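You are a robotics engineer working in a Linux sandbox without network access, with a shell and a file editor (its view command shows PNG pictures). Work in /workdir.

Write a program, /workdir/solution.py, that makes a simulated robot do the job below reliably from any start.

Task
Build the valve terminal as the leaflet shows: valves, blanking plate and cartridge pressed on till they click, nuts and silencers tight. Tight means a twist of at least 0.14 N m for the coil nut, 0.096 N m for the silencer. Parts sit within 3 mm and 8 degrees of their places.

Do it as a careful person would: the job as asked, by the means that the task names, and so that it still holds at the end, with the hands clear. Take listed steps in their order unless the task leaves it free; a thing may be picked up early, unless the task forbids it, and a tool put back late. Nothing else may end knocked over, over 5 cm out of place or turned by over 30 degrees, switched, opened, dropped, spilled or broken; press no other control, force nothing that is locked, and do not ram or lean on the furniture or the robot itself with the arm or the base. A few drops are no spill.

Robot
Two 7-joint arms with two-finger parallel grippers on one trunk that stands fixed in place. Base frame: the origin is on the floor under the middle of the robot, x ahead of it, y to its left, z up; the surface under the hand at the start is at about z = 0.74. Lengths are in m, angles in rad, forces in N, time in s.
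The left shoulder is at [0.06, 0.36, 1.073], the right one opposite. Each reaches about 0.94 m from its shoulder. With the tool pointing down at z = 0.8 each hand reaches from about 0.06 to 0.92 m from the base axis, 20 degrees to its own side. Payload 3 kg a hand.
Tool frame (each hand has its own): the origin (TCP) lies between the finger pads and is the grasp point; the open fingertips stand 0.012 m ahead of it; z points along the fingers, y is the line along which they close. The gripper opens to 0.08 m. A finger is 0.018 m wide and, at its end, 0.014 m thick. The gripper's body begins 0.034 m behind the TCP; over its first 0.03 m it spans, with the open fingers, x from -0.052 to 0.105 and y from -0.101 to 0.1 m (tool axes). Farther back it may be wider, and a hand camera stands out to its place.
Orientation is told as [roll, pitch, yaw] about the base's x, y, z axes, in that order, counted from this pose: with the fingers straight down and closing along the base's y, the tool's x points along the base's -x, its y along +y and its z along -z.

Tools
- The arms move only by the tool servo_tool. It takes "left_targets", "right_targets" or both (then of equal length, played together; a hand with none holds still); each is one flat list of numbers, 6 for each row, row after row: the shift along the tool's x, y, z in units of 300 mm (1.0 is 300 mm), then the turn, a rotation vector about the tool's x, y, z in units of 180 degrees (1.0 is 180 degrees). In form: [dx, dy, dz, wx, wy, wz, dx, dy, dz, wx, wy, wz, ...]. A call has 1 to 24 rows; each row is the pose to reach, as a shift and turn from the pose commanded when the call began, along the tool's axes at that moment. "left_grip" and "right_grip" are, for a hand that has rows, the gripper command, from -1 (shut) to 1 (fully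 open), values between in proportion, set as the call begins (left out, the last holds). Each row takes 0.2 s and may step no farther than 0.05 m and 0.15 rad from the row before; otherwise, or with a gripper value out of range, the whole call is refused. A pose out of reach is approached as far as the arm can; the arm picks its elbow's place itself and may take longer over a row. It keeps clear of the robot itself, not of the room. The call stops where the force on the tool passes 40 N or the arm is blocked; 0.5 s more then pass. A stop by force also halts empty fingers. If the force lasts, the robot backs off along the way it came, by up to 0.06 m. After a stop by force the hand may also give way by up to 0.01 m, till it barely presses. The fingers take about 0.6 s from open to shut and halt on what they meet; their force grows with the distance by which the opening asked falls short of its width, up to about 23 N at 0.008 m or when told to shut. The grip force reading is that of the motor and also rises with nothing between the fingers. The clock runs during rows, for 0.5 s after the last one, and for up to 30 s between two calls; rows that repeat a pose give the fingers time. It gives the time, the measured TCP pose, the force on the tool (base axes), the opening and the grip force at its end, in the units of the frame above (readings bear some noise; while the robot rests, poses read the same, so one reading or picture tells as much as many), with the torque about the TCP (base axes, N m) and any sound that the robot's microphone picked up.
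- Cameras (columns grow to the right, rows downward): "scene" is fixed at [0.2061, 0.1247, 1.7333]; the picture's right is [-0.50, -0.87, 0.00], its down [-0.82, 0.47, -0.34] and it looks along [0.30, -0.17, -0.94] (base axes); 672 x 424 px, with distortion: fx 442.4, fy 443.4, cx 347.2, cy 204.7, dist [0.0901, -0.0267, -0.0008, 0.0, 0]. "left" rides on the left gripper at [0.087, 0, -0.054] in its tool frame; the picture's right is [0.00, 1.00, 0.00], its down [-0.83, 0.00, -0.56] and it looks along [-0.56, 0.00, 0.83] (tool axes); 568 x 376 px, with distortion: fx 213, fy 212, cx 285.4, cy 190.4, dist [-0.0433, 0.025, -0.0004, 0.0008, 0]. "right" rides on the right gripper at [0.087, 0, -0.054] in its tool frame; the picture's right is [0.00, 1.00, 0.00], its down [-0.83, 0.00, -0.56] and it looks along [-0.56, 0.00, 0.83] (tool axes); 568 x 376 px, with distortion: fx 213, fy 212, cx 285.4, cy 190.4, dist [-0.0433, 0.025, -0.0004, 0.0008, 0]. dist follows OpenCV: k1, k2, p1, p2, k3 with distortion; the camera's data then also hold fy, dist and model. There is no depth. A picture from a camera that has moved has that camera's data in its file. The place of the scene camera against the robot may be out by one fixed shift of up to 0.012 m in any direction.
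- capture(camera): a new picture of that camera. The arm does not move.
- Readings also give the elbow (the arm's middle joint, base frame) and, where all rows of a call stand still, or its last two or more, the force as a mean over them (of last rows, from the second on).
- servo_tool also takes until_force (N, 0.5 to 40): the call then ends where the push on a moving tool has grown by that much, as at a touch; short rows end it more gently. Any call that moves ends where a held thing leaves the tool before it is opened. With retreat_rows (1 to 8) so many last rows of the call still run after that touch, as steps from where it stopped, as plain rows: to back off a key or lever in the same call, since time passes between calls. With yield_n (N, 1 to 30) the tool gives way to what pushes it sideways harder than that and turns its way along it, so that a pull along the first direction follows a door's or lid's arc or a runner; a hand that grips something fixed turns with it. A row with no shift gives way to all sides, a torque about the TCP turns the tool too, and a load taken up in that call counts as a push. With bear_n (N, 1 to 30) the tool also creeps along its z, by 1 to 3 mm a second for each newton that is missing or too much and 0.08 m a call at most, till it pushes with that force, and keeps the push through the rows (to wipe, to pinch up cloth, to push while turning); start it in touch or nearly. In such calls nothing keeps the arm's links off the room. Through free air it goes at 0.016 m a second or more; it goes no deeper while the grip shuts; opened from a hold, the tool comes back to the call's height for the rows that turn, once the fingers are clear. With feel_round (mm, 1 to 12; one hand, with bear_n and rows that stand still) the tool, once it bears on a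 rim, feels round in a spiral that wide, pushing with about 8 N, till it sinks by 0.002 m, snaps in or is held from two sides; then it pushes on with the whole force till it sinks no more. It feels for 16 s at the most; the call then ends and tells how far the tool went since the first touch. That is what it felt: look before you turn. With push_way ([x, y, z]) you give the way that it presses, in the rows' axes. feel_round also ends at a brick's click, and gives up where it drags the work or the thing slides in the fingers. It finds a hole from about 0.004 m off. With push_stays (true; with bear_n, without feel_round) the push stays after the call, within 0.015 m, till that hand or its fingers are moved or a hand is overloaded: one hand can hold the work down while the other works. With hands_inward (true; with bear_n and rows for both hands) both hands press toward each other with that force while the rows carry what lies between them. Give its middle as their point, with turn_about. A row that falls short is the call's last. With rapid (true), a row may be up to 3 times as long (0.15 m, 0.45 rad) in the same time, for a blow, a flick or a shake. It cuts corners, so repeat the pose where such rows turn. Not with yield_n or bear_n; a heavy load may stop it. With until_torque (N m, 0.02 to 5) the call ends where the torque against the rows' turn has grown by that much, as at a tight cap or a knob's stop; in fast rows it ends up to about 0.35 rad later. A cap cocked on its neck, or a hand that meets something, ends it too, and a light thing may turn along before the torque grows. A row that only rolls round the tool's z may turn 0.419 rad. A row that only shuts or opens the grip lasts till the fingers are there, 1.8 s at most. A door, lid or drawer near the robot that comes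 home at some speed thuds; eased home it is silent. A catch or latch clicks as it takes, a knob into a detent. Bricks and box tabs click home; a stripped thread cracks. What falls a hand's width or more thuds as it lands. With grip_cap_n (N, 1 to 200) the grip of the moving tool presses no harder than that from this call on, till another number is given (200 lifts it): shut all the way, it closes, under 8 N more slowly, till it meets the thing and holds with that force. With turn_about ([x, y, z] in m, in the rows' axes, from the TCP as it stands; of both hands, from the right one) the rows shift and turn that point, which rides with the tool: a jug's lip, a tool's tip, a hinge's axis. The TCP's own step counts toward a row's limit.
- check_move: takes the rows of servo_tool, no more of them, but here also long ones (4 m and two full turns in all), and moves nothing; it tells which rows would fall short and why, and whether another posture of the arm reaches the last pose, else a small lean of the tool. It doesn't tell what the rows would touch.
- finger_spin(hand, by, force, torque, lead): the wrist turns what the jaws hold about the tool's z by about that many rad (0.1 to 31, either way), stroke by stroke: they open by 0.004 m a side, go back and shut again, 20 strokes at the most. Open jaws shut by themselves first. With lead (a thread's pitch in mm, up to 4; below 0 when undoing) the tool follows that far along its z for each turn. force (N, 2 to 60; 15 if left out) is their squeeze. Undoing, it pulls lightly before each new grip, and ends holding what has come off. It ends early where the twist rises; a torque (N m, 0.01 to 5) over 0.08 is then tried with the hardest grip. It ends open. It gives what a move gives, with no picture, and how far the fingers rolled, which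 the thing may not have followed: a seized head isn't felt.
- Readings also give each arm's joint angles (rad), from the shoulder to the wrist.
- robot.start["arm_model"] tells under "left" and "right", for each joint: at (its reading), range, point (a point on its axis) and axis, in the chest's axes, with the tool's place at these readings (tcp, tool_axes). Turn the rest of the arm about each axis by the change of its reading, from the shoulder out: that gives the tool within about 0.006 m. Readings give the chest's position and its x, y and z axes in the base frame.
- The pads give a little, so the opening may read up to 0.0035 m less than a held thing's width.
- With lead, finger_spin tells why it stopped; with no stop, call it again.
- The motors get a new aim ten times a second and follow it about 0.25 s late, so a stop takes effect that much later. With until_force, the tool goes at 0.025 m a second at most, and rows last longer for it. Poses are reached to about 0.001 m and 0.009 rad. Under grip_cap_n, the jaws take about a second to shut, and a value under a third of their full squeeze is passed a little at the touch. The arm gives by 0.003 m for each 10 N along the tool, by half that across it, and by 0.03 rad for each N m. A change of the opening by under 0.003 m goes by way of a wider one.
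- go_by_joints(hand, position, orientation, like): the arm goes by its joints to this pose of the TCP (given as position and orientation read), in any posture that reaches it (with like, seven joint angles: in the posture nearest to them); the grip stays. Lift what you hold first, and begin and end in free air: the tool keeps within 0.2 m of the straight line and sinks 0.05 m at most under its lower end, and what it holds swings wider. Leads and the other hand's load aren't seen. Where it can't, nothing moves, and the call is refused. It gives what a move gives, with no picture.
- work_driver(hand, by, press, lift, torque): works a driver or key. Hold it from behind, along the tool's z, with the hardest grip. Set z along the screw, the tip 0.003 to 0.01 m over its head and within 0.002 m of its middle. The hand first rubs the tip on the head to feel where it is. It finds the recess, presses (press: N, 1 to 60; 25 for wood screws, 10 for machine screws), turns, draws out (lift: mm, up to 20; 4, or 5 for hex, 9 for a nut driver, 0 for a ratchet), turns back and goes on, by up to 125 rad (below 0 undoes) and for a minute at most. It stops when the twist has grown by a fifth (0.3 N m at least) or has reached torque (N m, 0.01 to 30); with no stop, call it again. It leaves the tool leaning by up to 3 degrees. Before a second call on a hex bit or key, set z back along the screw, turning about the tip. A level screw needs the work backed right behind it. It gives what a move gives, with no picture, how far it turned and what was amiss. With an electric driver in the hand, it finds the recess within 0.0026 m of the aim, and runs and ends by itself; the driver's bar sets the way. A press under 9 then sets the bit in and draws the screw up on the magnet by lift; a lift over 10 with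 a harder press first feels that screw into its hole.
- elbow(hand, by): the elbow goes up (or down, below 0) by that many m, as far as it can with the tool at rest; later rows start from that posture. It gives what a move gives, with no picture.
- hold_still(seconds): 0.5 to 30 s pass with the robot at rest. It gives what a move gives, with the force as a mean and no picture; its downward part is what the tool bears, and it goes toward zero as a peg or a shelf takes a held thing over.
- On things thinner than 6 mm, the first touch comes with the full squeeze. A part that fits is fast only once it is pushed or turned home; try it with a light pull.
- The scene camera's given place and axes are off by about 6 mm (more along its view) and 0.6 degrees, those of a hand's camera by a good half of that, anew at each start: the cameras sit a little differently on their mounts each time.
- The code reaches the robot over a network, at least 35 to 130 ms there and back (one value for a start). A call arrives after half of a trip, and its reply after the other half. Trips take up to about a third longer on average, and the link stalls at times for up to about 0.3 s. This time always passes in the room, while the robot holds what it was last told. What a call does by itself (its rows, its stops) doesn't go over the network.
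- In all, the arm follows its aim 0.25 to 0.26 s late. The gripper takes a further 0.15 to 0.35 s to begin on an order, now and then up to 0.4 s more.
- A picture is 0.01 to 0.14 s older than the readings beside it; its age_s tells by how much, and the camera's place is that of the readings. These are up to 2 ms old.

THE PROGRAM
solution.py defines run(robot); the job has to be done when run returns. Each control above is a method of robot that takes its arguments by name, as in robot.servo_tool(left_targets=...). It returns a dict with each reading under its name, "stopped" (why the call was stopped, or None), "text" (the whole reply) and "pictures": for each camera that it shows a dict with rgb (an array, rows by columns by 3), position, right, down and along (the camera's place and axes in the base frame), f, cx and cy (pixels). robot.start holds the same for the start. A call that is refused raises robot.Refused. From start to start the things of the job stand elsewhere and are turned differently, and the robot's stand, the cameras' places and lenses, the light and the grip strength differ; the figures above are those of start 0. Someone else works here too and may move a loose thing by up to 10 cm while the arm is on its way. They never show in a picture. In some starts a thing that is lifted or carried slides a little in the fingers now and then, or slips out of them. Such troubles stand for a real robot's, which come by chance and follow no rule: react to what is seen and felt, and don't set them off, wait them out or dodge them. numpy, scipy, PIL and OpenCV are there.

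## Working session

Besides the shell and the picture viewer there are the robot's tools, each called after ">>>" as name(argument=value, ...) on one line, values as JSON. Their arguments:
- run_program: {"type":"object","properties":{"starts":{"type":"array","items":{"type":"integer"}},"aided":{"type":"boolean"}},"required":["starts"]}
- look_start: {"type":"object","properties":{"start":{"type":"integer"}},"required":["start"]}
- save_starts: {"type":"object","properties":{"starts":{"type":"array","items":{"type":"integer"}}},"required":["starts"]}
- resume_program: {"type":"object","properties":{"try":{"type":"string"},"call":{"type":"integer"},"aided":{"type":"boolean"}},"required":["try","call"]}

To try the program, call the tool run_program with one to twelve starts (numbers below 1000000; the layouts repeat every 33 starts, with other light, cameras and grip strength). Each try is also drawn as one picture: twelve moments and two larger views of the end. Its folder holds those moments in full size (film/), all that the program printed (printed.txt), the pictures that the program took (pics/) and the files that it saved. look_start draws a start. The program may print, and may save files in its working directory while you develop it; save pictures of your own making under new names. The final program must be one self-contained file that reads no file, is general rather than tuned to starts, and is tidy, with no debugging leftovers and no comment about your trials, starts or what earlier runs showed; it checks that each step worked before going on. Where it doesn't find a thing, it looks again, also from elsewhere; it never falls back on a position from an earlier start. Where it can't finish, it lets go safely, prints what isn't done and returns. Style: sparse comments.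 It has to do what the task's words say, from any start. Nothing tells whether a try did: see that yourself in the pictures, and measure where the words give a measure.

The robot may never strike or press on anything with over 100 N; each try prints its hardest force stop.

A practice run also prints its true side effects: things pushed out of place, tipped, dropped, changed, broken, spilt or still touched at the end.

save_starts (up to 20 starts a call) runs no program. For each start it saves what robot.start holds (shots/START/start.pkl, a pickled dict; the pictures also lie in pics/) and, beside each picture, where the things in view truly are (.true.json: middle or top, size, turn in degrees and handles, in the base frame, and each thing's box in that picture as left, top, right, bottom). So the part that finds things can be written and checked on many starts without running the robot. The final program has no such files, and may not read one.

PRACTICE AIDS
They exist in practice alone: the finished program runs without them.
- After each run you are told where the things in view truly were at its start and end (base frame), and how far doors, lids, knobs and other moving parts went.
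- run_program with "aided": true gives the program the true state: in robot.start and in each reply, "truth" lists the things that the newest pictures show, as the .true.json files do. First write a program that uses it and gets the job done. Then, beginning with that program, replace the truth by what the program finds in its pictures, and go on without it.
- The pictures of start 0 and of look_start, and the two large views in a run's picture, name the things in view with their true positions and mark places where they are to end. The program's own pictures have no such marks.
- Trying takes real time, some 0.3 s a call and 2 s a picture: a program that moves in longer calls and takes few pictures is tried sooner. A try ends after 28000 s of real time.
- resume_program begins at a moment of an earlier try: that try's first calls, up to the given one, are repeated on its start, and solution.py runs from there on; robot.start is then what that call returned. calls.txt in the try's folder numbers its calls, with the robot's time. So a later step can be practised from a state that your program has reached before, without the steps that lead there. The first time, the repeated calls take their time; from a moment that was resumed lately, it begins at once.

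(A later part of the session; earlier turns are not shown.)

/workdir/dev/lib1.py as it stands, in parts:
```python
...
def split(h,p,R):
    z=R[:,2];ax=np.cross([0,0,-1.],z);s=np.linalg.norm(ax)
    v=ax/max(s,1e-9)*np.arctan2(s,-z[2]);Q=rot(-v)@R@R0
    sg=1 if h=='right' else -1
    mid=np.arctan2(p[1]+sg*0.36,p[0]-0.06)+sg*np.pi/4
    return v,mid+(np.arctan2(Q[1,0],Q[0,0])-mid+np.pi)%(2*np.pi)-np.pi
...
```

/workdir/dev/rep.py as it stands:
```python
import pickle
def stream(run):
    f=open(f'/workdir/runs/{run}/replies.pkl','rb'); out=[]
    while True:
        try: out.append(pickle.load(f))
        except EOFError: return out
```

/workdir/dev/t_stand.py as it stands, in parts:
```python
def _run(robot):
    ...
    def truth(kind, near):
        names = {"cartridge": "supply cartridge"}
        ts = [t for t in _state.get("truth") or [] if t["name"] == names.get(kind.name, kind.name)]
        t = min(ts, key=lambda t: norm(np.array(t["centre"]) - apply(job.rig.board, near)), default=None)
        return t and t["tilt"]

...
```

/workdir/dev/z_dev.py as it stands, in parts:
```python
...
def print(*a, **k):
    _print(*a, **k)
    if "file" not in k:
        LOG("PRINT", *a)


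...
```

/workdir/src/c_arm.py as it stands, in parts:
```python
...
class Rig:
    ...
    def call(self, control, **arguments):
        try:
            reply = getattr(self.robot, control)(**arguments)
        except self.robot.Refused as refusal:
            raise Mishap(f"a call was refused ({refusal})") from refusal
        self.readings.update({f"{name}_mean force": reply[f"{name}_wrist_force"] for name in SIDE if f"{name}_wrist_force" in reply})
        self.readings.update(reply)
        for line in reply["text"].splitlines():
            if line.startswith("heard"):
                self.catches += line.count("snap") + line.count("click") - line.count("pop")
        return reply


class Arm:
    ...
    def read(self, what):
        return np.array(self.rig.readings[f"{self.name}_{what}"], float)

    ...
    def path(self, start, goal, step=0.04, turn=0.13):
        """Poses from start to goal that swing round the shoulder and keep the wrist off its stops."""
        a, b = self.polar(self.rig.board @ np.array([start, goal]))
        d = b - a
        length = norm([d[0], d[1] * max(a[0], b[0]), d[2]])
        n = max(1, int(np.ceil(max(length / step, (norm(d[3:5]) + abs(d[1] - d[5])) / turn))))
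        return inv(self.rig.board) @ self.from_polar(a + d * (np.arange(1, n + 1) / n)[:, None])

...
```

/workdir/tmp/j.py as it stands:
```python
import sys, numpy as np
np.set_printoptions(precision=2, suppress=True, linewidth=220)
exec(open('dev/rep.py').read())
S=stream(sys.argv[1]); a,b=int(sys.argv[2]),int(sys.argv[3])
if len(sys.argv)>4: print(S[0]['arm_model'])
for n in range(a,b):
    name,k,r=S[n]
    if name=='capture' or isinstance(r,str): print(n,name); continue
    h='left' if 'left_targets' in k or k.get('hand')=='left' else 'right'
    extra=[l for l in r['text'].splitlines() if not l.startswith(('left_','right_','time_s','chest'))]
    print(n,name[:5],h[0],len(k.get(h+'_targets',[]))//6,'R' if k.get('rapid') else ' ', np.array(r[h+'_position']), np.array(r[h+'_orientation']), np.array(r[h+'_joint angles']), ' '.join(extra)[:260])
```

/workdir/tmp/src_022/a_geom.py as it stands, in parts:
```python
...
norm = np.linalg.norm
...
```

```bash
cd /workdir; sleep 1; python3 tmp/j.py 027_start1048 240 262; python3 tmp/j.py 027_start1048 372 392
```

```text
240 capture
241 servo r 11 R [ 0.63 -0.47  1.15] [ 0. -0. -0.] [-0.4   0.06  0.21  1.8  -0.01  1.28 -0.18] right joints allow a turn about the tool's z of: [2.269, -3.491]
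242 servo l 23 R [ 0.58 -0.15  0.84] [-0.   -0.39 -0.72] [ 0.64  0.73  0.12  1.77 -0.31  0.26  0.28] left joints allow a turn about the tool's z of: [4.363, -2.618]
243 capture
244 servo l 11   [ 0.58 -0.15  0.79] [-0.   -0.4  -0.72] [ 0.68  0.83  0.08  1.73 -0.32  0.19  0.3 ] left joints allow a turn about the tool's z of: [4.363, -2.618]
245 servo l 6   [ 0.58 -0.15  0.76] [-0.   -0.39 -0.71] [ 0.68  0.89  0.07  1.7  -0.32  0.17  0.3 ] left joints allow a turn about the tool's z of: [4.363, -2.618]
246 servo l 1   [ 0.58 -0.15  0.76] [-0.   -0.39 -0.71] [ 0.68  0.89  0.07  1.7  -0.32  0.17  0.3 ] left joints allow a turn about the tool's z of: [4.363, -2.618]
247 servo l 24   [ 0.57 -0.15  0.84] [ 0.74  0.37 -2.5 ] [ 1.46  1.06 -0.97  1.8  -0.94 -0.46 -0.43] left joints allow a turn about the tool's z of: [3.491, -5.061]
248 servo l 12   [ 0.57 -0.15  0.83] [0.21 1.   2.87] [ 1.51  1.14 -0.82  1.94 -0.03 -0.57 -2.09] left hand out of reach, approached as far as the arm can: row 10 (row 10: joint 6 at its end (1 is at the shoulder); short by 0.001 m and 0.087 rad) left joints allow a turn about the tool's z of: [1.571, -4.538]
249 servo l 3   [ 0.57 -0.15  0.83] [0.12 1.01 2.76] [ 1.52  1.15 -0.84  1.93 -0.05 -0.57 -2.12] left hand out of reach, approached as far as the arm can: row 2 (row 2: joint 6 at its end (1 is at the shoulder); short by 0.002 m and 0.07 rad) left joints allow a turn about the tool's z of: [1.571, -4.538]
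250 servo l 10   [ 0.57 -0.15  0.87] [0.12 1.01 2.76] [ 1.54  1.04 -0.87  1.99 -0.12 -0.54 -2.13] left joints allow a turn about the tool's z of: [1.92, -5.061]
251 servo l 19   [ 0.58 -0.1   0.84] [0.11 1.   2.85] [ 1.55  1.1  -0.89  2.06 -0.04 -0.57 -2.1 ] left hand out of reach, approached as far as the arm can: row 4 (row 4: joint 6 at its end (1 is at the shoulder); short by 0.01 m and 0.017 rad) left joints allow a turn about the tool's z of: [1.571, -4.538]
252 servo l 8   [ 0.58 -0.08  0.84] [0.1  0.99 2.88] [ 1.51  1.03 -0.81  2.12  0.09 -0.57 -2.26] left hand out of reach, approached as far as the arm can: row 1 (row 1: joint 6 at its end (1 is at the shoulder); short by 0.012 m and 0.017 rad) left joints allow a turn about the tool's z of: [1.92, -4.538]
253 servo l 22 R [0.63 0.49 1.15] [-0.    0.01 -0.  ] [-0.28  0.07  0.05  1.79 -0.    1.29 -0.23] left joints allow a turn about the tool's z of: [3.316, -2.269]
254 servo r 20 R [0.56 0.04 0.85] [ 0.   -0.51  1.02] [ 0.2   0.58  0.45  2.19 -0.02 -0.04 -0.47] right joints allow a turn about the tool's z of: [3.491, -4.189]
255 capture
256 servo r 9   [0.56 0.04 0.81] [ 0.01 -0.52  1.02] [ 0.24  0.69  0.41  2.15 -0.04 -0.11 -0.48] right joints allow a turn about the tool's z of: [3.665, -4.189]
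257 servo r 5   [0.56 0.04 0.78] [ 0.01 -0.52  1.02] [ 0.25  0.75  0.38  2.12 -0.04 -0.14 -0.49] right joints allow a turn about the tool's z of: [3.665, -4.189]
258 servo r 1   [0.56 0.04 0.78] [ 0.01 -0.52  1.02] [ 0.25  0.74  0.38  2.12 -0.04 -0.14 -0.49] right joints allow a turn about the tool's z of: [3.665, -4.189]
259 servo r 16   [0.56 0.21 0.83] [-0.    0.14  1.56] [ 0.78  1.06  0.17  1.02 -0.26  1.18 -0.58] right joints allow a turn about the tool's z of: [2.967, -3.142]
260 capture
261 servo r 11   [0.56 0.21 0.78] [0.   0.14 1.57] [ 0.78  1.15  0.16  0.98 -0.27  1.14 -0.59] right joints allow a turn about the tool's z of: [2.793, -3.142] stopped in row 11 (right hand): the force on the tool changed by as much as was asked; the commanded pose now lies on the row's line, as far along as the tool got
372 capture
373 servo l 8 R [0.54 0.12 0.84] [ 0.   -0.26  0.53] [ 0.93  0.37 -0.42  2.36 -0.24  0.33  1.29] left joints allow a turn about the tool's z of: [5.411, -1.745]
374 capture
375 servo l 11   [0.54 0.12 0.79] [ 0.   -0.26  0.53] [ 0.89  0.51 -0.38  2.33 -0.2   0.23  1.29] left joints allow a turn about the tool's z of: [5.585, -1.745]
376 servo l 6   [0.54 0.12 0.76] [ 0.   -0.26  0.54] [ 0.88  0.58 -0.37  2.31 -0.19  0.18  1.3 ] left joints allow a turn about the tool's z of: [5.585, -1.745]
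377 servo l 1   [0.54 0.12 0.76] [-0.01 -0.26  0.54] [ 0.89  0.58 -0.38  2.31 -0.19  0.17  1.31] left joints allow a turn about the tool's z of: [5.585, -1.745]
378 servo l 24   [0.55 0.11 0.83] [ 0.73 -0.03 -1.45] [ 1.65  1.04 -1.26  2.38 -0.95 -0.45  0.47] left joints allow a turn about the tool's z of: [4.363, -3.84]
379 servo l 19   [0.56 0.11 0.84] [ 0.69  0.82 -2.26] [ 1.78  1.24 -1.15  2.52 -0.1  -0.58 -1.14] left hand out of reach, approached as far as the arm can: row 13 (row 13: joint 6 at its end (1 is at the shoulder); short by 0.006 m and 0.105 rad) left joints allow a turn about the tool's z of: [2.618, -3.665]
380 servo l 7   [0.56 0.11 0.84] [ 0.62  0.9  -2.35] [ 1.79  1.27 -1.15  2.52 -0.08 -0.57 -1.22] left hand out of reach, approached as far as the arm can: row 2 (row 2: joint 6 at its end (1 is at the shoulder); short by 0.005 m and 0.105 rad) left joints allow a turn about the tool's z of: [2.618, -3.665]
381 servo l 10   [0.56 0.11 0.89] [ 0.62  0.9  -2.35] [ 1.83  1.15 -1.25  2.56 -0.16 -0.53 -1.27] left joints allow a turn about the tool's z of: [2.793, -4.014]
382 servo l 8   [0.55 0.11 0.83] [ 0.62  0.9  -2.1 ] [ 1.88  1.26 -1.13  2.47 -0.01 -0.22 -1.11] left joints allow a turn about the tool's z of: [4.014, -4.712]
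383 capture
384 servo l 12   [0.55 0.11 0.78] [ 0.63  0.9  -2.08] [ 1.85  1.37 -1.05  2.4   0.04 -0.23 -1.03] left joints allow a turn about the tool's z of: [5.411, -4.712] stopped in row 12 (left hand): the force on the tool changed by as much as was asked; the commanded pose now lies on the row's line, as far along as the tool got
385 servo l 1   [0.55 0.11 0.78] [ 0.63  0.9  -2.08] [ 1.85  1.37 -1.05  2.4   0.04 -0.23 -1.03] left joints allow a turn about the tool's z of: [5.411, -4.712]
386 servo l 1   [0.55 0.11 0.78] [ 0.63  0.9  -2.08] [ 1.85  1.37 -1.05  2.4   0.04 -0.23 -1.03] left joints allow a turn about the tool's z of: [5.411, -4.712]
387 servo l 4 R [0.55 0.12 0.87] [ 0.63  0.9  -2.08] [ 1.92  1.18 -1.22  2.51 -0.05 -0.18 -1.15] left joints allow a turn about the tool's z of: [3.665, -4.538]
388 servo l 14 R [0.52 0.14 0.92] [-0.01 -0.26 -0.78] [ 1.07  0.07 -0.62  2.51  0.37  0.35 -0.65] left joints allow a turn about the tool's z of: [2.967, -3.142]
389 capture
390 servo l 8 R [0.59 0.12 0.93] [0.   0.17 0.31] [ 1.08  0.43 -0.73  1.98  0.46  1.02  0.4 ] left joints allow a turn about the tool's z of: [4.189, -1.92]
391 capture
```

```bash
cd /workdir; cat > tmp/b.py <<'E'
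import sys, glob, os, numpy as np
np.set_printoptions(precision=2, suppress=True, linewidth=220)
exec(open('dev/rep.py').read())
for d in sorted(glob.glob('runs/023_*')+glob.glob('runs/027_*')):
    if not os.path.exists(d+'/replies.pkl'): continue
    S=stream(os.path.basename(d))
    B=[]
    for name,k,r in S[1:]:
        if name!='servo_tool' or isinstance(r,str): continue
        h='left' if 'left_targets' in k else 'right'
        q=r[h+'_joint angles']; B.append((q[5]*np.cos(q[4]),abs(q[2]),abs(q[4])))
    B=np.array(B)
    print(d,len(B),'min bend %.2f'%B[:,0].min(),'n<0.2',(B[:,0]<0.2).sum(),'n<0',(B[:,0]<0).sum(),'max swivel %.2f max q5 %.2f'%(B[:,1].max(),B[:,2].max()))
E
python3 tmp/b.py
```

```text
runs/023_start1035 677 min bend -0.34 n<0.2 14 n<0 6 max swivel 1.05 max q5 1.17
runs/023_start1041 733 min bend -0.33 n<0.2 16 n<0 5 max swivel 1.15 max q5 2.24
runs/023_start1043 649 min bend 0.06 n<0.2 7 n<0 0 max swivel 0.87 max q5 1.03
runs/023_start1044 642 min bend 0.05 n<0.2 5 n<0 0 max swivel 0.95 max q5 0.96
runs/023_start1045 809 min bend -0.05 n<0.2 71 n<0 23 max swivel 0.81 max q5 1.13
runs/023_start1046 711 min bend -0.00 n<0.2 21 n<0 2 max swivel 0.89 max q5 1.10
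runs/023_start1048 763 min bend 0.11 n<0.2 14 n<0 0 max swivel 0.95 max q5 0.84
runs/023_start1050 581 min bend 0.01 n<0.2 21 n<0 0 max swivel 1.03 max q5 1.24
runs/023_start1051 632 min bend 0.13 n<0.2 8 n<0 0 max swivel 0.92 max q5 1.09
runs/023_start1052 734 min bend 0.02 n<0.2 26 n<0 0 max swivel 1.02 max q5 1.15
runs/023_start1054 719 min bend 0.06 n<0.2 16 n<0 0 max swivel 0.75 max q5 0.74
runs/023_start1055 636 min bend -0.42 n<0.2 41 n<0 14 max swivel 1.29 max q5 2.81
runs/027_start1023 346 min bend -0.85 n<0.2 64 n<0 51 max swivel 2.09 max q5 2.51
runs/027_start1024 438 min bend -0.95 n<0.2 60 n<0 40 max swivel 1.47 max q5 2.69
runs/027_start1025 230 min bend -0.44 n<0.2 47 n<0 9 max swivel 1.40 max q5 2.88
runs/027_start1030 313 min bend -0.84 n<0.2 73 n<0 37 max swivel 1.86 max q5 2.71
runs/027_start1034 367 min bend -0.61 n<0.2 50 n<0 33 max swivel 1.60 max q5 2.36
runs/027_start1035 355 min bend -0.99 n<0.2 73 n<0 49 max swivel 1.87 max q5 2.57
runs/027_start1040 277 min bend -0.84 n<0.2 65 n<0 40 max swivel 2.20 max q5 2.34
runs/027_start1048 465 min bend -0.82 n<0.2 47 n<0 34 max swivel 1.81 max q5 2.50
```

```bash
cd /workdir; awk '/STATE/{f=1} f' runs/027_start1024/log.txt | grep -E "STATE|plan|grip|down|doubt|MISHAP|load" | cut -c1-190 | sed -n 18,70p
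```

```text
 333  574.1 grip 15.60 15.10 28.50 [-0.11  0.03  0.14]
 335  576.5 load cartridge 0.36 0.63 [ 0.15 -0.16  1.34 -0.35 -0.1  -1.22] true-believed [-0.2 -0.2 -0.9] yaw 226/163 tilt 90/90
 336  580.0 down 1.13
 344  589.5 STATE cartridge [-136.85  170.54    7.59] [-0.69 -0.73 -0.  ] true-believed [0.8 0.4 0.3] yaw 227/163 tilt 90/90
 344  589.5 plan cartridge 1.39 right 8.25 pitch 67.50 grip [-9.11  0.   23.9 ] 15.60 goal tilt 8.00 [-139.02  -70.      0.69]
 350  605.5 grip 15.60 15.00 28.70 [0.02 0.06 0.29]
 353  613.4 load cartridge 0.41 0.92 [-0.07  0.09 -6.17  0.03 -0.16  0.21] true-believed [-1.5 -0.   5.9] yaw -17/-0 tilt 9/8
 354  616.3 down -6.22
 362  628.6 STATE cartridge [-140.1   -68.46   28.9 ] [0. 0. 1.] true-believed [-0.   0.3 -0.3] yaw -17/31 tilt 0/0
 362  628.6 PRINT cartridge 90/90 doubt 90/90 doubt 90/90 90/90 0/0
 367  637.7 grip 14.60 14.60 27.90 [-0.09 -0.02 -0.37]
 369  642.9 load silencer 0.48 1.03 [-0.08 -0.19 -0.51 -0.51  0.33  0.55] true-believed [ 0.5 -0.4  1.2] yaw 83/-96 tilt 38/38
 370  646.3 down -1.99
 380  662.3 STATE silencer [-98.84 183.53   9.31] [ 0.53 -0.85  0.  ] true-believed [-0.1 -0.4  0.7] yaw 122/162 tilt 90/90
 380  662.3 plan silencer 22.48 left 8.63 pitch 90.00 grip [-7.  0. 16.] 18.60 goal tilt 90.00 [-82.84 187.53   9.26]
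 385  672.8 grip 18.60 17.80 28.20 [-0.21 -0.13 -0.08]
 387  677.4 load silencer 0.41 0.89 [ 0.05 -0.08 -0.18  0.24 -0.59  0.45] true-believed [-0.4 -0.4 -0.4] yaw 31/170 tilt 90/90
 388  680.8 down -0.05
 396  690.7 STATE silencer [-94.72 179.91   9.18] [-0.85 -0.52  0.  ] true-believed [-0.7 -0.1 -0.2] yaw 32/161 tilt 90/90
 396  690.7 plan silencer 0.86 left 7.68 pitch 75.00 grip [-6.56  0.   35.42] 14.60 goal tilt 8.00 [-96.99 180.     0.69]
 401  700.1 grip 14.60 14.30 27.60 [ 0.04 -0.14  0.05]
 404  710.1 load silencer 0.40 1.06 [-0.14 -0.01 -3.48 -0.02  0.44 -0.01] true-believed [ 0.  -0.3  3.4] yaw 126/0 tilt 9/8
 405  713.5 down -3.19
 413  724.8 STATE silencer [-78.41 179.37   9.19] [1.   0.07 0.  ] true-believed [0.7 0.1 0.9] yaw 183/160 tilt 90/90
 413  724.8 plan silencer 22.47 left 8.76 pitch 90.00 grip [-7.  0. 16.] 18.60 goal tilt 90.00 [-113.18  108.05    9.26]
 418  734.8 grip 18.60 17.90 28.20 [-0.08 -0.07  0.07]
 421  741.4 load silencer 0.44 0.84 [ 0.13 -0.16  0.51 -0.19 -0.11  0.  ] true-believed [-1.  -0.9 -0.4] yaw 34/-54 tilt 90/90
 422  744.6 down 0.47
 430  754.2 STATE silencer [-126.02  100.46    9.28] [-0.85 -0.53  0.  ] true-believed [-0.5  0.4 -0.2] yaw 34/160 tilt 90/90
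 430  754.2 plan silencer 0.75 left 7.62 pitch 75.00 grip [-6.56  0.   35.42] 14.60 goal tilt 8.00 [-126.99  100.      0.69]
 436  764.7 grip 14.60 14.90 28.20 [-0.07  0.09  0.04]
 439  774.5 load silencer 0.50 1.02 [-0.19 -0.01 -2.4  -0.03  0.37 -0.  ] true-believed [-0.5 -0.5  3. ] yaw 126/0 tilt 9/8
 440  777.8 down -2.63
 448  788.6 STATE silencer [-110.78  105.37    9.35] [0.89 0.45 0.  ] true-believed [0.4 0.7 0.8] yaw 205/160 tilt 90/90
 448  788.6 plan silencer 22.95 left 8.60 pitch 90.00 grip [-7.  0. 16.] 18.60 goal tilt 90.00 [-112.21  106.4     9.26]
 453  798.5 grip 18.60 18.10 28.00 [ 0.06  0.02 -0.25]
 456  806.0 load silencer 0.33 0.81 [ 0.05 -0.2   0.61 -0.18 -0.18  0.64] true-believed [-1.6 -0.5 -0.6] yaw 29/152 tilt 90/90
 457  809.3 down 0.17
 465  819.1 STATE silencer [-126.65   98.59    9.38] [-0.91 -0.42 -0.  ] true-believed [-0.7 -0.1 -0.2] yaw 27/159 tilt 90/90
 465  819.1 plan silencer 0.75 left 7.62 pitch 75.00 grip [-6.56  0.   35.42] 14.60 goal tilt 8.00 [-126.99  100.      0.69]
 470  828.6 grip 14.60 14.50 28.10 [0.01 0.26 0.14]
 473  838.2 load silencer 0.30 1.02 [-0.11  0.04 -4.66  0.02  0.32  0.07] true-believed [-0.6 -0.5  4.7] yaw 103/0 tilt 9/8
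 474  841.5 down -4.51
 482  852.4 STATE silencer [-110.22  105.97    9.35] [0.9  0.44 0.  ] true-believed [0.8 1.1 0.8] yaw 25/158 tilt 90/90
 482  852.4 plan silencer 23.08 left 8.61 pitch 90.00 grip [-7.  0. 16.] 18.60 goal tilt 90.00 [-126.01   85.74    9.26]
 487  862.2 grip 18.60 17.60 27.90 [0.15 0.35 0.02]
 489  865.6 load silencer 0.31 0.83 [-0.02  0.    0.24  0.27 -0.02 -0.34] true-believed [-0.   1.6 -0.5] yaw 82/-76 tilt 91/90
 490  869.0 down 0.43
 498  886.4 grip 15.60 15.10 27.50 [ 0.26  0.04 -0.12]
 500  890.7 load cartridge 0.39 0.89 [-0.15  0.01 -0.38  0.22  0.49 -0.49] true-believed [0.2 0.6 0.9] yaw 49/90 tilt 38/38
 501  894.0 down -1.23
 509  904.2 STATE cartridge [-134.33 -204.49    7.6 ] [-0.  1.  0.] true-believed [ 0.1 -0.1  0.8] yaw 90/158 tilt 90/90
 509  904.2 plan cartridge 1.23 left 8.27 pitch 67.50 grip [-9.11  0.   23.9 ] 15.60 goal tilt 8.00 [-139.02 -130.      0.69]
```

```bash
cd /workdir; cat > tmp/k.py <<'E'
import sys, re, glob, os, numpy as np
from scipy.spatial.transform import Rotation
np.set_printoptions(precision=1, suppress=True, linewidth=220)
exec(open('dev/rep.py').read())
for d in sorted(glob.glob('runs/%s_*'%sys.argv[1])):
    S=stream(os.path.basename(d)); plan=None
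    for l in open(d+'/log.txt'):
        w=l.split()
        if len(w)>3 and w[2]=='plan' and 'goal tilt' in l: plan=w
        elif len(w)>3 and w[2]=='down' and plan:
            n=int(w[0]); gt=float(plan[plan.index('tilt')+1])
            if gt<45:
                name={'cartridge':'supply cartridge'}.get(plan[3],plan[3]); h=plan[5]
                p0=np.array(S[n][2][h+'_position']); out=[]
                R=Rotation.from_euler('xyz',S[n][2][h+'_orientation']).as_matrix()@np.diag([-1,1,-1.])
                f=R[:,2]*[1,1,0]; f/=np.linalg.norm(f); B=np.array([f,np.cross([0,0,1],f),[0,0,1]])
                for k in range(n-1,min(n+4,len(S))):
                    ts=[t for t in S[k][2].get('truth') or [] if t['name']==name]
                    t=min(ts,key=lambda t:np.linalg.norm(np.array(t['centre'])-p0),default=None)
                    out.append('%s %s'%(t['tilt'],B@(np.array(t['centre'])-p0)*1000) if t and k>=n else t and str(t['tilt']) or '-')
                q=S[n][2][h+'_joint angles']
                print(d[-4:],n,plan[3][:4],'pitch',plan[8],'cam up' if R[2,0]>0 else 'cam down','gt',gt,'down',w[3],'F',B@np.array(S[n][2][h+'_wrist_force']),'bend %.1f'%(q[5]*np.cos(q[4])),' | '.join(out[:4]))
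            plan=None
E
python3 tmp/k.py 027
```

```text
1023 212 sile pitch 75.00 cam up gt 8.0 down -6.15 F [0.2 0.  0. ] bend -0.2 10 | 11 [  2.5   0.7 -18.6] | 90 [ 21.5  -7.3 -27.6] | 90 [ 21.5  -7.3 -27.6]
1023 246 sile pitch 75.00 cam up gt 8.0 down 1.17 F [-0.1  0.4  0.5] bend -0.3 9 | 10 [  3.1   0.  -18.1] | 0 [ -0.9   1.  -19.1] | 0 [ -0.9   1.  -19.1]
1023 298 cart pitch 67.50 cam up gt 8.0 down -8.34 F [-0.3 -1.   0.5] bend -0.8 9 | 10 [  5.3   0.  -13.6] | 0 [  2.3   1.  -14.6] | 0 [  2.3   1.  -14.6]
1023 370 sile pitch 75.00 cam up gt 8.0 down -3.56 F [ 0.2 -0.2  0.7] bend -0.5 9 | 9 [  2.5   0.3 -17.2] | 0 [ -0.5   0.3 -18.2] | 0 [ -0.5   0.3 -18.2]
1023 419 cart pitch 67.50 cam up gt 8.0 down -10.53 F [ 0.8 -0.1  0.6] bend -0.6 8 | 8 [  4.9  -0.4 -13.9] | 0 [  0.9   0.6 -14.9] | 0 [  0.9   0.6 -14.9]
1023 472 sile pitch 75.00 cam up gt 8.0 down -0.41 F [-0.2 -0.6  0.8] bend -0.5 9 | 10 [  2.2   0.1 -17. ] | 0 [ -1.8   1.1 -18. ] | 0 [ -1.8   1.1 -18. ]
1024 246 sile pitch 75.00 cam up gt 8.0 down -3.88 F [0.3 0.2 0.7] bend 0.4 8 | 9 [  4.4  -0.4 -18.2] | 0 [  0.8  -0.1 -19.2] | 0 [  0.8  -0.1 -19.2]
1024 354 cart pitch 67.50 cam up gt 8.0 down -6.22 F [-0.4 -0.4  0.5] bend -0.3 9 | 9 [ 6.2  0.6 -9.7] | 0 [  4.2   0.6 -10.7] | 0 [  4.2   0.6 -10.7]
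1024 405 sile pitch 75.00 cam up gt 8.0 down -3.19 F [ 0.2 -0.5  1.3] bend -0.7 9 | 11 [  3.8  -0.2 -17.8] | 90 [ 24.8   0.9 -26.8] | 90 [ 24.8   0.9 -26.8]
1024 440 sile pitch 75.00 cam up gt 8.0 down -2.63 F [-0.4 -1.1  0.9] bend -0.8 9 | 11 [  4.4   0.2 -17. ] | 90 [ 22.4  10.3 -26. ] | 90 [ 22.4  10.3 -26. ]
1024 474 sile pitch 75.00 cam up gt 8.0 down -4.51 F [-0.3 -0.   0.8] bend -0.7 9 | 10 [  4.   -0.3 -17.1] | 90 [ 22.    9.7 -26.1] | 90 [ 22.    9.7 -26.1]
1024 520 cart pitch 67.50 cam up gt 8.0 down -2.08 F [1.  0.3 0.9] bend 0.0 8 | 8 [ 8.6 -0.4 -9.6] | 0 [  5.6  -0.4 -10.6] | 0 [  5.6  -0.4 -10.6]
1024 563 sile pitch 75.00 cam up gt 8.0 down -1.17 F [0.5 0.9 1.4] bend -0.7 9 | 11 [  2.8  -0.3 -17. ] | 90 [ 22.8  -5.3 -26. ] | 90 [ 22.8  -5.3 -26. ]
1024 596 sile pitch 75.00 cam up gt 8.0 down -6.24 F [ 0.4  0.3 -0.3] bend -1.0 8 | 10 [  4.    0.3 -17.3] | 0 [ -0.    0.3 -18.3] | 0 [ -0.    0.3 -18.3]
1025 271 sile pitch 75.00 cam up gt 8.0 down -11.24 F [0.3 0.5 0.9] bend -0.4 30 | 32 [ -1.5   6.5 -17.5] | 90 [  8.8  -5.2 -25.5] | 90 [  8.8  -5.2 -25.5]
1030 192 sile pitch 75.00 cam up gt 8.0 down -4.69 F [0.9 0.1 0.8] bend -0.3 9 | 9 [  3.3  -0.4 -17.3] | 0 [  0.3  -1.4 -18.3] | 0 [  0.3  -1.4 -18.3]
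1030 262 cart pitch 67.50 cam up gt 8.0 down 1.10 F [-0.6 -0.8  2.2] bend -0.3 9 | 9 [  4.    0.2 -14.6] | 0 [  2.    0.2 -15.6] | 0 [  2.    0.2 -15.6]
1030 313 sile pitch 75.00 cam up gt 8.0 down -2.83 F [-0.1  0.2  0.7] bend -0.8 9 | 10 [  3.6   0.  -17. ] | 1 [ -0.5   1.1 -17. ] | 0 [ -0.5   1.1 -18. ]
1030 384 cart pitch 67.50 cam up gt 8.0 down 0.82 F [ 0.  -0.1  1.2] bend -0.3 8 | 8 [  7.1  -0.4 -10.4] | 0 [  4.1  -0.4 -11.4] | 0 [  4.1  -0.4 -11.4]
1030 420 sile pitch 75.00 cam up gt 8.0 down -9.43 F [0.6 0.  0.9] bend -0.4 8 | 10 [  3.   -0.3 -17.2] | 0 [  0.   -0.3 -18.2] | 0 [  0.   -0.3 -18.2]
1034 221 sile pitch 75.00 cam up gt 8.0 down -6.58 F [-0.1 -0.9  1.8] bend -0.1 10 | 10 [  3.2  -0.6 -18.3] | 1 [ -0.8  -1.7 -18.3] | 0 [  0.1  -1.2 -19.3]
1034 291 cart pitch 67.50 cam up gt 8.0 down 1.89 F [-0.2 -0.1  0.3] bend -0.5 8 | 8 [  5.7  -0.4 -13.9] | 0 [  3.7  -0.4 -14.9] | 0 [  3.7  -0.4 -14.9]
1034 325 sile pitch 75.00 cam up gt 8.0 down 0.26 F [0.6 0.9 0.6] bend -0.1 8 | 9 [  4.4   0.7 -17.7] | 0 [  1.4   0.7 -17.7] | 0 [  1.4   0.7 -18.7]
1034 505 sile pitch 75.00 cam up gt 8.0 down -1.83 F [ 0.6 -1.2 -0.1] bend -0.6 8 | 10 [  4.1  -0.3 -18.1] | 0 [  1.1   0.7 -19.1] | 0 [  1.1   0.7 -19.1]
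1035 217 sile pitch 75.00 cam up gt 8.0 down -2.69 F [-0.6  0.8  1.5] bend -0.7 8 | 10 [  2.7   0.2 -16.1] | 0 [ -0.3   0.2 -16.1] | 0 [ -0.3   0.2 -17.1]
1035 253 cart pitch 67.50 cam up gt 8.0 down 0.09 F [-0.8  0.1  0.6] bend -0.9 8 | 8 [  4.9  -0.  -13.1] | 0 [  1.9  -0.  -14.1] | 0 [  1.9  -0.  -14.1]
1035 290 sile pitch 75.00 cam up gt 8.0 down -4.60 F [ 0.4  0.4 -0.4] bend -0.6 9 | 11 [  3.1   0.7 -17.4] | 90 [ 23.1  -6.3 -26.4] | 90 [ 23.1  -6.3 -26.4]
1035 326 sile pitch 75.00 cam up gt 8.0 down -4.63 F [-0.5  0.3  0.4] bend -0.2 8 | 9 [  3.3  -0.5 -18.2] | 0 [ -0.7  -0.5 -18.2] | 0 [ -0.7  -0.5 -19.2]
1035 375 cart pitch 67.50 cam up gt 8.0 down -0.22 F [ 0.3 -0.   0.9] bend -0.5 8 | 9 [  5.6   0.1 -14.1] | 0 [  3.6   0.1 -15.1] | 0 [  3.6   0.1 -15.1]
1035 467 sile pitch 75.00 cam up gt 8.0 down -2.80 F [0.8 0.1 0.6] bend -1.0 9 | 11 [  3.4   0.5 -17.2] | 90 [ 24.4   0.5 -26.2] | 90 [ 24.4   0.5 -26.2]
1035 485 sile pitch 75.00 cam up gt 8.0 down -1.31 F [-0.1  0.   0.2] bend -0.9 8 | 10 [  4.    0.2 -16.9] | 0 [  1.   -0.8 -16.9] | 0 [  1.   -0.8 -17.9]
1040 183 sile pitch 75.00 cam up gt 8.0 down -1.76 F [ 0.3 -0.7  0.7] bend -0.8 8 | 9 [  3.9  -0.6 -16.5] | 0 [  0.9  -0.6 -17.5] | 0 [  0.9  -0.6 -17.5]
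1040 222 cart pitch 67.50 cam up gt 8.0 down -4.59 F [-0.4 -0.5  0.4] bend -0.5 8 | 9 [  3.9  -0.2 -14. ] | 0 [  1.9  -0.2 -15. ] | 0 [  1.9  -0.2 -15. ]
1040 274 sile pitch 75.00 cam up gt 8.0 down -1.27 F [ 0.1 -1.4 -0.1] bend -0.4 8 | 8 [  4.2   0.5 -17.9] | 0 [  1.2   0.5 -18.9] | 0 [  1.2   0.5 -18.9]
1040 326 cart pitch 67.50 cam up gt 8.0 down -2.49 F [0.2 0.7 0.5] bend -0.5 8 | 9 [  5.8  -0.1 -14.5] | 0 [  2.8  -1.1 -15.5] | 0 [  2.8  -1.1 -15.5]
1040 365 sile pitch 75.00 cam up gt 8.0 down -8.82 F [0.1 0.5 1. ] bend -0.5 8 | 9 [  3.6   0.3 -16.6] | 0 [  0.6  -1.7 -17.6] | 0 [  0.6  -1.7 -17.6]
1048 181 sile pitch 75.00 cam up gt 8.0 down -0.57 F [0.5 0.1 1.4] bend -0.3 8 | 10 [  4.6   0.2 -16.9] | 0 [  1.6   0.2 -17.9] | 0 [  1.6   0.2 -17.9]
1048 261 cart pitch 67.50 cam up gt 8.0 down -0.37 F [0.2 0.4 0.5] bend 1.3 68 | 68 [ -5.9   7.3 -11.5] | 68 [ -5.9   7.3 -11.5] | 68 [ -5.7   8.7 -12.5]
1048 384 sile pitch 75.00 cam up gt 8.0 down 0.22 F [-0.3  0.2  0.1] bend -0.2 29 | 31 [  2.9  -6.3 -16.9] | 90 [ 32.   -7.3 -24.9] | 90 [ 39.  -11.6 -24.9]
1048 555 sile pitch 75.00 cam up gt 8.0 down -3.06 F [-0.4  0.6  0. ] bend -0.3 10 | 11 [  2.8   0.  -18.4] | 90 [ 20.8   9.1 -27.4] | 90 [ 20.8   9.1 -27.4]
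1048 677 sile pitch 75.00 cam up gt 8.0 down -2.47 F [ 0.  -0.6  0.7] bend -0.8 9 | 11 [  4.4   0.6 -17.9] | 90 [ 23.4  -7.4 -26.9] | 90 [ 23.4  -7.4 -26.9]
```

```bash
cd /workdir; python3 - <<'E'
import re
s=open('tmp/k.py').read()
s=s.replace("print(d[-4:]","ln=[np.degrees(np.arccos(-(Rotation.from_euler('xyz',S[k][2][h+'_orientation']).as_matrix()@np.diag([-1,1,-1.]))[2,2])) for k in (n-2,n,n+1)]; dp=B@(p0-np.array(S[n-2][2][h+'_position']))*1000\n                print(np.array(ln),dp,d[-4:]").replace("' | '.join(out[:4])","' | '.join(o[:3] for o in out[:3])")
open('tmp/k2.py','w').write(s)
E
python3 tmp/k2.py 027 | grep sile | cut -c1-150
```

```text
[66.4 66.7 66.7] [  0.6   0.  -45.8] 1023 212 sile pitch 75.00 cam up gt 8.0 down -6.15 F [0.2 0.  0. ] bend -0.2 10 | 11  | 90 
[66.3 66.1 66.1] [ -0.8  -1.9 -45.3] 1023 246 sile pitch 75.00 cam up gt 8.0 down 1.17 F [-0.1  0.4  0.5] bend -0.3 9 | 10  | 0 [
[66.4 66.5 66.5] [  0.4   0.5 -46.3] 1023 370 sile pitch 75.00 cam up gt 8.0 down -3.56 F [ 0.2 -0.2  0.7] bend -0.5 9 | 9 [ | 0 [
[66.8 66.8 66.9] [  0.1  -0.4 -48.2] 1023 472 sile pitch 75.00 cam up gt 8.0 down -0.41 F [-0.2 -0.6  0.8] bend -0.5 9 | 10  | 0 [
[66.8 66.9 67. ] [ -1.2  -0.9 -46.9] 1024 246 sile pitch 75.00 cam up gt 8.0 down -3.88 F [0.3 0.2 0.7] bend 0.4 8 | 9 [ | 0 [
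[67.2 67.2 67.2] [  0.7  -1.5 -47.1] 1024 405 sile pitch 75.00 cam up gt 8.0 down -3.19 F [ 0.2 -0.5  1.3] bend -0.7 9 | 11  | 90 
[67.3 67.3 67.3] [  0.5  -2.1 -46. ] 1024 440 sile pitch 75.00 cam up gt 8.0 down -2.63 F [-0.4 -1.1  0.9] bend -0.8 9 | 11  | 90 
[66.8 66.8 66.8] [  1.   -0.6 -46.2] 1024 474 sile pitch 75.00 cam up gt 8.0 down -4.51 F [-0.3 -0.   0.8] bend -0.7 9 | 10  | 90 
[66.8 67.3 67.3] [  2.1  -1.5 -48.5] 1024 563 sile pitch 75.00 cam up gt 8.0 down -1.17 F [0.5 0.9 1.4] bend -0.7 9 | 11  | 90 
[66.8 66.8 66.8] [  0.8   1.3 -46.9] 1024 596 sile pitch 75.00 cam up gt 8.0 down -6.24 F [ 0.4  0.3 -0.3] bend -1.0 8 | 10  | 0 [
[51.8 51.8 51.8] [  0.7  -1.1 -45.1] 1025 271 sile pitch 75.00 cam up gt 8.0 down -11.24 F [0.3 0.5 0.9] bend -0.4 30 | 32  | 90 
[67.1 67.1 67.1] [ -1.3   2.1 -42.7] 1030 192 sile pitch 75.00 cam up gt 8.0 down -4.69 F [0.9 0.1 0.8] bend -0.3 9 | 9 [ | 0 [
[66.9 66.9 66.9] [  0.4   0.5 -47.5] 1030 313 sile pitch 75.00 cam up gt 8.0 down -2.83 F [-0.1  0.2  0.7] bend -0.8 9 | 10  | 1 [
[66.8 66.1 66.1] [  0.5   0.5 -48. ] 1030 420 sile pitch 75.00 cam up gt 8.0 down -9.43 F [0.6 0.  0.9] bend -0.4 8 | 10  | 0 [
[66.9 66.9 66.9] [  1.5  -2.5 -46.5] 1034 221 sile pitch 75.00 cam up gt 8.0 down -6.58 F [-0.1 -0.9  1.8] bend -0.1 10 | 10  | 1 [
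[67.5 67.1 67.1] [ -0.2   0.1 -48.1] 1034 325 sile pitch 75.00 cam up gt 8.0 down 0.26 F [0.6 0.9 0.6] bend -0.1 8 | 9 [ | 0 [
[66.9 66.9 66.9] [ -0.1  -1.5 -46.8] 1034 505 sile pitch 75.00 cam up gt 8.0 down -1.83 F [ 0.6 -1.2 -0.1] bend -0.6 8 | 10  | 0 [
[66.5 66.8 66.8] [  0.3  -0.4 -46.3] 1035 217 sile pitch 75.00 cam up gt 8.0 down -2.69 F [-0.6  0.8  1.5] bend -0.7 8 | 10  | 0 [
[66.9 66.9 66.9] [ -1.3   2.2 -45.9] 1035 290 sile pitch 75.00 cam up gt 8.0 down -4.60 F [ 0.4  0.4 -0.4] bend -0.6 9 | 11  | 90 
[66.9 66.8 66.8] [  0.1  -0.9 -46.1] 1035 326 sile pitch 75.00 cam up gt 8.0 down -4.63 F [-0.5  0.3  0.4] bend -0.2 8 | 9 [ | 0 [
[66.7 66.7 66.7] [  0.    1.2 -46.7] 1035 467 sile pitch 75.00 cam up gt 8.0 down -2.80 F [0.8 0.1 0.6] bend -1.0 9 | 11  | 90 
[66.9 66.9 66.9] [  1.1   0.9 -48. ] 1035 485 sile pitch 75.00 cam up gt 8.0 down -1.31 F [-0.1  0.   0.2] bend -0.9 8 | 10  | 0 [
[67.  66.9 66.9] [  0.2   1.8 -49.3] 1040 183 sile pitch 75.00 cam up gt 8.0 down -1.76 F [ 0.3 -0.7  0.7] bend -0.8 8 | 9 [ | 0 [
[66.6 66.7 66.7] [ -0.3   1.  -46.8] 1040 274 sile pitch 75.00 cam up gt 8.0 down -1.27 F [ 0.1 -1.4 -0.1] bend -0.4 8 | 8 [ | 0 [
[66.7 66.7 66.7] [ -0.7   1.5 -46.3] 1040 365 sile pitch 75.00 cam up gt 8.0 down -8.82 F [0.1 0.5 1. ] bend -0.5 8 | 9 [ | 0 [
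[67.3 67.3 67.3] [ -0.    0.5 -46.5] 1048 181 sile pitch 75.00 cam up gt 8.0 down -0.57 F [0.5 0.1 1.4] bend -0.3 8 | 10  | 0 [
[59.3 59.7 59.7] [  0.3   0.1 -46.3] 1048 384 sile pitch 75.00 cam up gt 8.0 down 0.22 F [-0.3  0.2  0.1] bend -0.2 29 | 31  | 90 
[66.9 66.9 66.9] [  0.4  -0.7 -45.7] 1048 555 sile pitch 75.00 cam up gt 8.0 down -3.06 F [-0.4  0.6  0. ] bend -0.3 10 | 11  | 90 
[66.6 66.6 66.6] [ -0.3  -0.2 -46.8] 1048 677 sile pitch 75.00 cam up gt 8.0 down -2.47 F [ 0.  -0.6  0.7] bend -0.8 9 | 11  | 90 
```

```bash
cd /workdir; grep -E "STATE|plan|down|doubt|MISHAP|PRINT" runs/027_start1034/log.txt | awk '$1>325' | cut -c1-170; echo; grep -E "STATE|plan|doubt|MISHAP|PRINT" runs/027_start1034/log.txt | awk '$1>225 && $1<300' | cut -c1-170
```

```text
 333  592.1 STATE silencer [-127.17  100.56   14.3 ] [-0. -0.  1.] true-believed [-0.2  0.5  0.1] yaw -45/-142 tilt 0/0
 333  592.1 PRINT silencer 90/90 0/0
 344  622.9 down 0.54
 353  638.1 STATE cartridge [-114.96  197.77    7.84] [-0.7  -0.71 -0.  ] true-believed [0.1 0.7 0.6] yaw 224/-144 tilt 90/90
 353  638.1 plan cartridge 22.16 left 8.58 pitch 90.00 grip [-8.  0. 25.] 15.60 goal tilt 90.00 [-127.7   247.96    7.77]
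 361  654.3 down 0.61
 369  665.4 STATE cartridge [-138.81  221.06    7.59] [-0.25 -0.97 -0.  ] true-believed [0.1 0.9 0.9] yaw 255/-143 tilt 90/90
 369  665.4 plan cartridge 22.65 left 8.97 pitch 90.00 grip [-8.  0. 25.] 15.60 goal tilt 90.00 [-124.79   60.66    7.77]
 377  682.4 down 1.23
 385  691.6 STATE cartridge [-143.71   40.48    7.79] [-0.6 -0.8 -0. ] true-believed [ 0.3 -0.3  0.5] yaw 226/-143 tilt 90/90
 385  691.6 plan cartridge 1.17 right 6.57 pitch 67.50 grip [-8.31  0.   28.44] 15.60 goal tilt 8.00 [-128.48  -77.99    0.69]
 388  702.2 doubt cartridge 0.28 0.00
 401  719.8 STATE cartridge [-144.95   40.49    7.72] [-0.71 -0.71 -0.  ] true-believed [0.1 0.9 0.6] yaw 226/-144 tilt 90/90
 401  719.8 plan cartridge 21.97 right 8.35 pitch 90.00 grip [-8.  0. 25.] 15.60 goal tilt 90.00 [-104.56 -100.43    7.77]
 409  739.1 down -1.64
 417  749.8 STATE cartridge [-121.76  -78.4     7.77] [-0.71  0.71 -0.  ] true-believed [-0.1  0.   0.4] yaw 135/-141 tilt 90/90
 417  749.8 plan cartridge 0.87 left 7.35 pitch 67.50 grip [-8.31  0.   28.44] 15.60 goal tilt 8.00 [-128.48  -77.99    0.69]
 421  762.3 doubt cartridge 0.41 0.00
 434  784.3 STATE cartridge [-121.53  -78.44    7.58] [-0.71  0.7  -0.  ] true-believed [-0.4  0.   0.6] yaw 135/-139 tilt 90/90
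 434  784.3 plan cartridge 22.37 right 8.24 pitch 90.00 grip [-8.  0. 25.] 15.60 goal tilt 90.00 [-114.41 -150.28    7.77]
 436  788.3 doubt cartridge 0.37 0.00
 449  806.1 STATE cartridge [-121.86  -78.18    7.56] [-0.71  0.7  -0.  ] true-believed [-0.1 -0.3  0.6] yaw 135/-137 tilt 90/90
 449  806.1 plan cartridge 22.16 right 9.76 pitch 97.50 grip [-7.93  0.   23.96] 15.60 goal tilt 90.00 [-104.36 -100.23    7.77]
 457  822.0 down 1.36
 458  823.4 PRINT cartridge 90/90 90/90 90/90 doubt 90/90 90/90 doubt 90/90 doubt 90/90
 467  846.7 down -1.32
 475  860.1 STATE silencer [-126.03   56.94    9.36] [0.96 0.27 0.  ] true-believed [-0.1  1.   1. ] yaw 15/-136 tilt 90/90
 475  860.1 plan silencer 23.24 right 8.75 pitch 90.00 grip [-7.  0. 16.] 18.60 goal tilt 90.00 [-114.74   50.04    9.26]
 485  889.9 down 0.53
 494  905.4 STATE silencer [-123.05   60.61    9.26] [-0.72  0.7  -0.  ] true-believed [-0.4 -0.3  1.1] yaw 136/-137 tilt 90/90
 494  905.4 plan silencer 0.88 right 7.82 pitch 75.00 grip [-6.56  0.   35.42] 14.60 goal tilt 8.00 [-126.99   60.      0.69]
 505  937.6 down -1.83
 514  956.4 STATE silencer [-127.47   59.26   14.3 ] [-0. -0.  1.] true-believed [0.2 0.8 0.2] yaw -16/-100 tilt 0/0
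 514  956.4 PRINT silencer 90/90 90/90 0/0
 514  956.4 PRINT sim 956 s, cpu 84 s, 514 calls

 231  399.2 STATE silencer [-128.4   -81.68   14.3 ] [-0. -0.  1.] true-believed [0.1 0.9 0.2] yaw -82/-156 tilt 0/0
 231  399.2 PRINT silencer 90/90 0/0
 249  433.1 STATE cartridge [-80.   193.79   7.83] [ 0.47 -0.88  0.  ] true-believed [0.1 0.4 0.9] yaw -62/-135 tilt 90/90
 249  433.1 plan cartridge 22.27 left 8.58 pitch 90.00 grip [-8.  0. 25.] 15.60 goal tilt 90.00 [-159.48  215.36    7.77]
 265  459.6 STATE cartridge [-134.52  200.39    7.75] [ 0.86 -0.51  0.  ] true-believed [-1.1  0.8  0.9] yaw -32/-138 tilt 90/90
 265  459.6 plan cartridge 22.45 left 8.43 pitch 90.00 grip [-8.  0. 25.] 15.60 goal tilt 90.00 [-100.18  165.2     7.77]
 282  493.0 STATE cartridge [-123.95  180.14    7.65] [-0.85  0.53 -0.  ] true-believed [0.2 0.2 0.9] yaw 148/-140 tilt 90/90
 282  493.0 plan cartridge 1.36 left 6.45 pitch 67.50 grip [-8.31  0.   28.44] 15.60 goal tilt 8.00 [-109.02  210.      0.69]
 299  526.2 STATE cartridge [-108.7   209.94   28.9 ] [-0.  0.  1.] true-believed [-0.6  0.2  0.1] yaw -58/116 tilt 0/0
 299  526.2 PRINT cartridge 90/90 90/90 90/90 0/0
```

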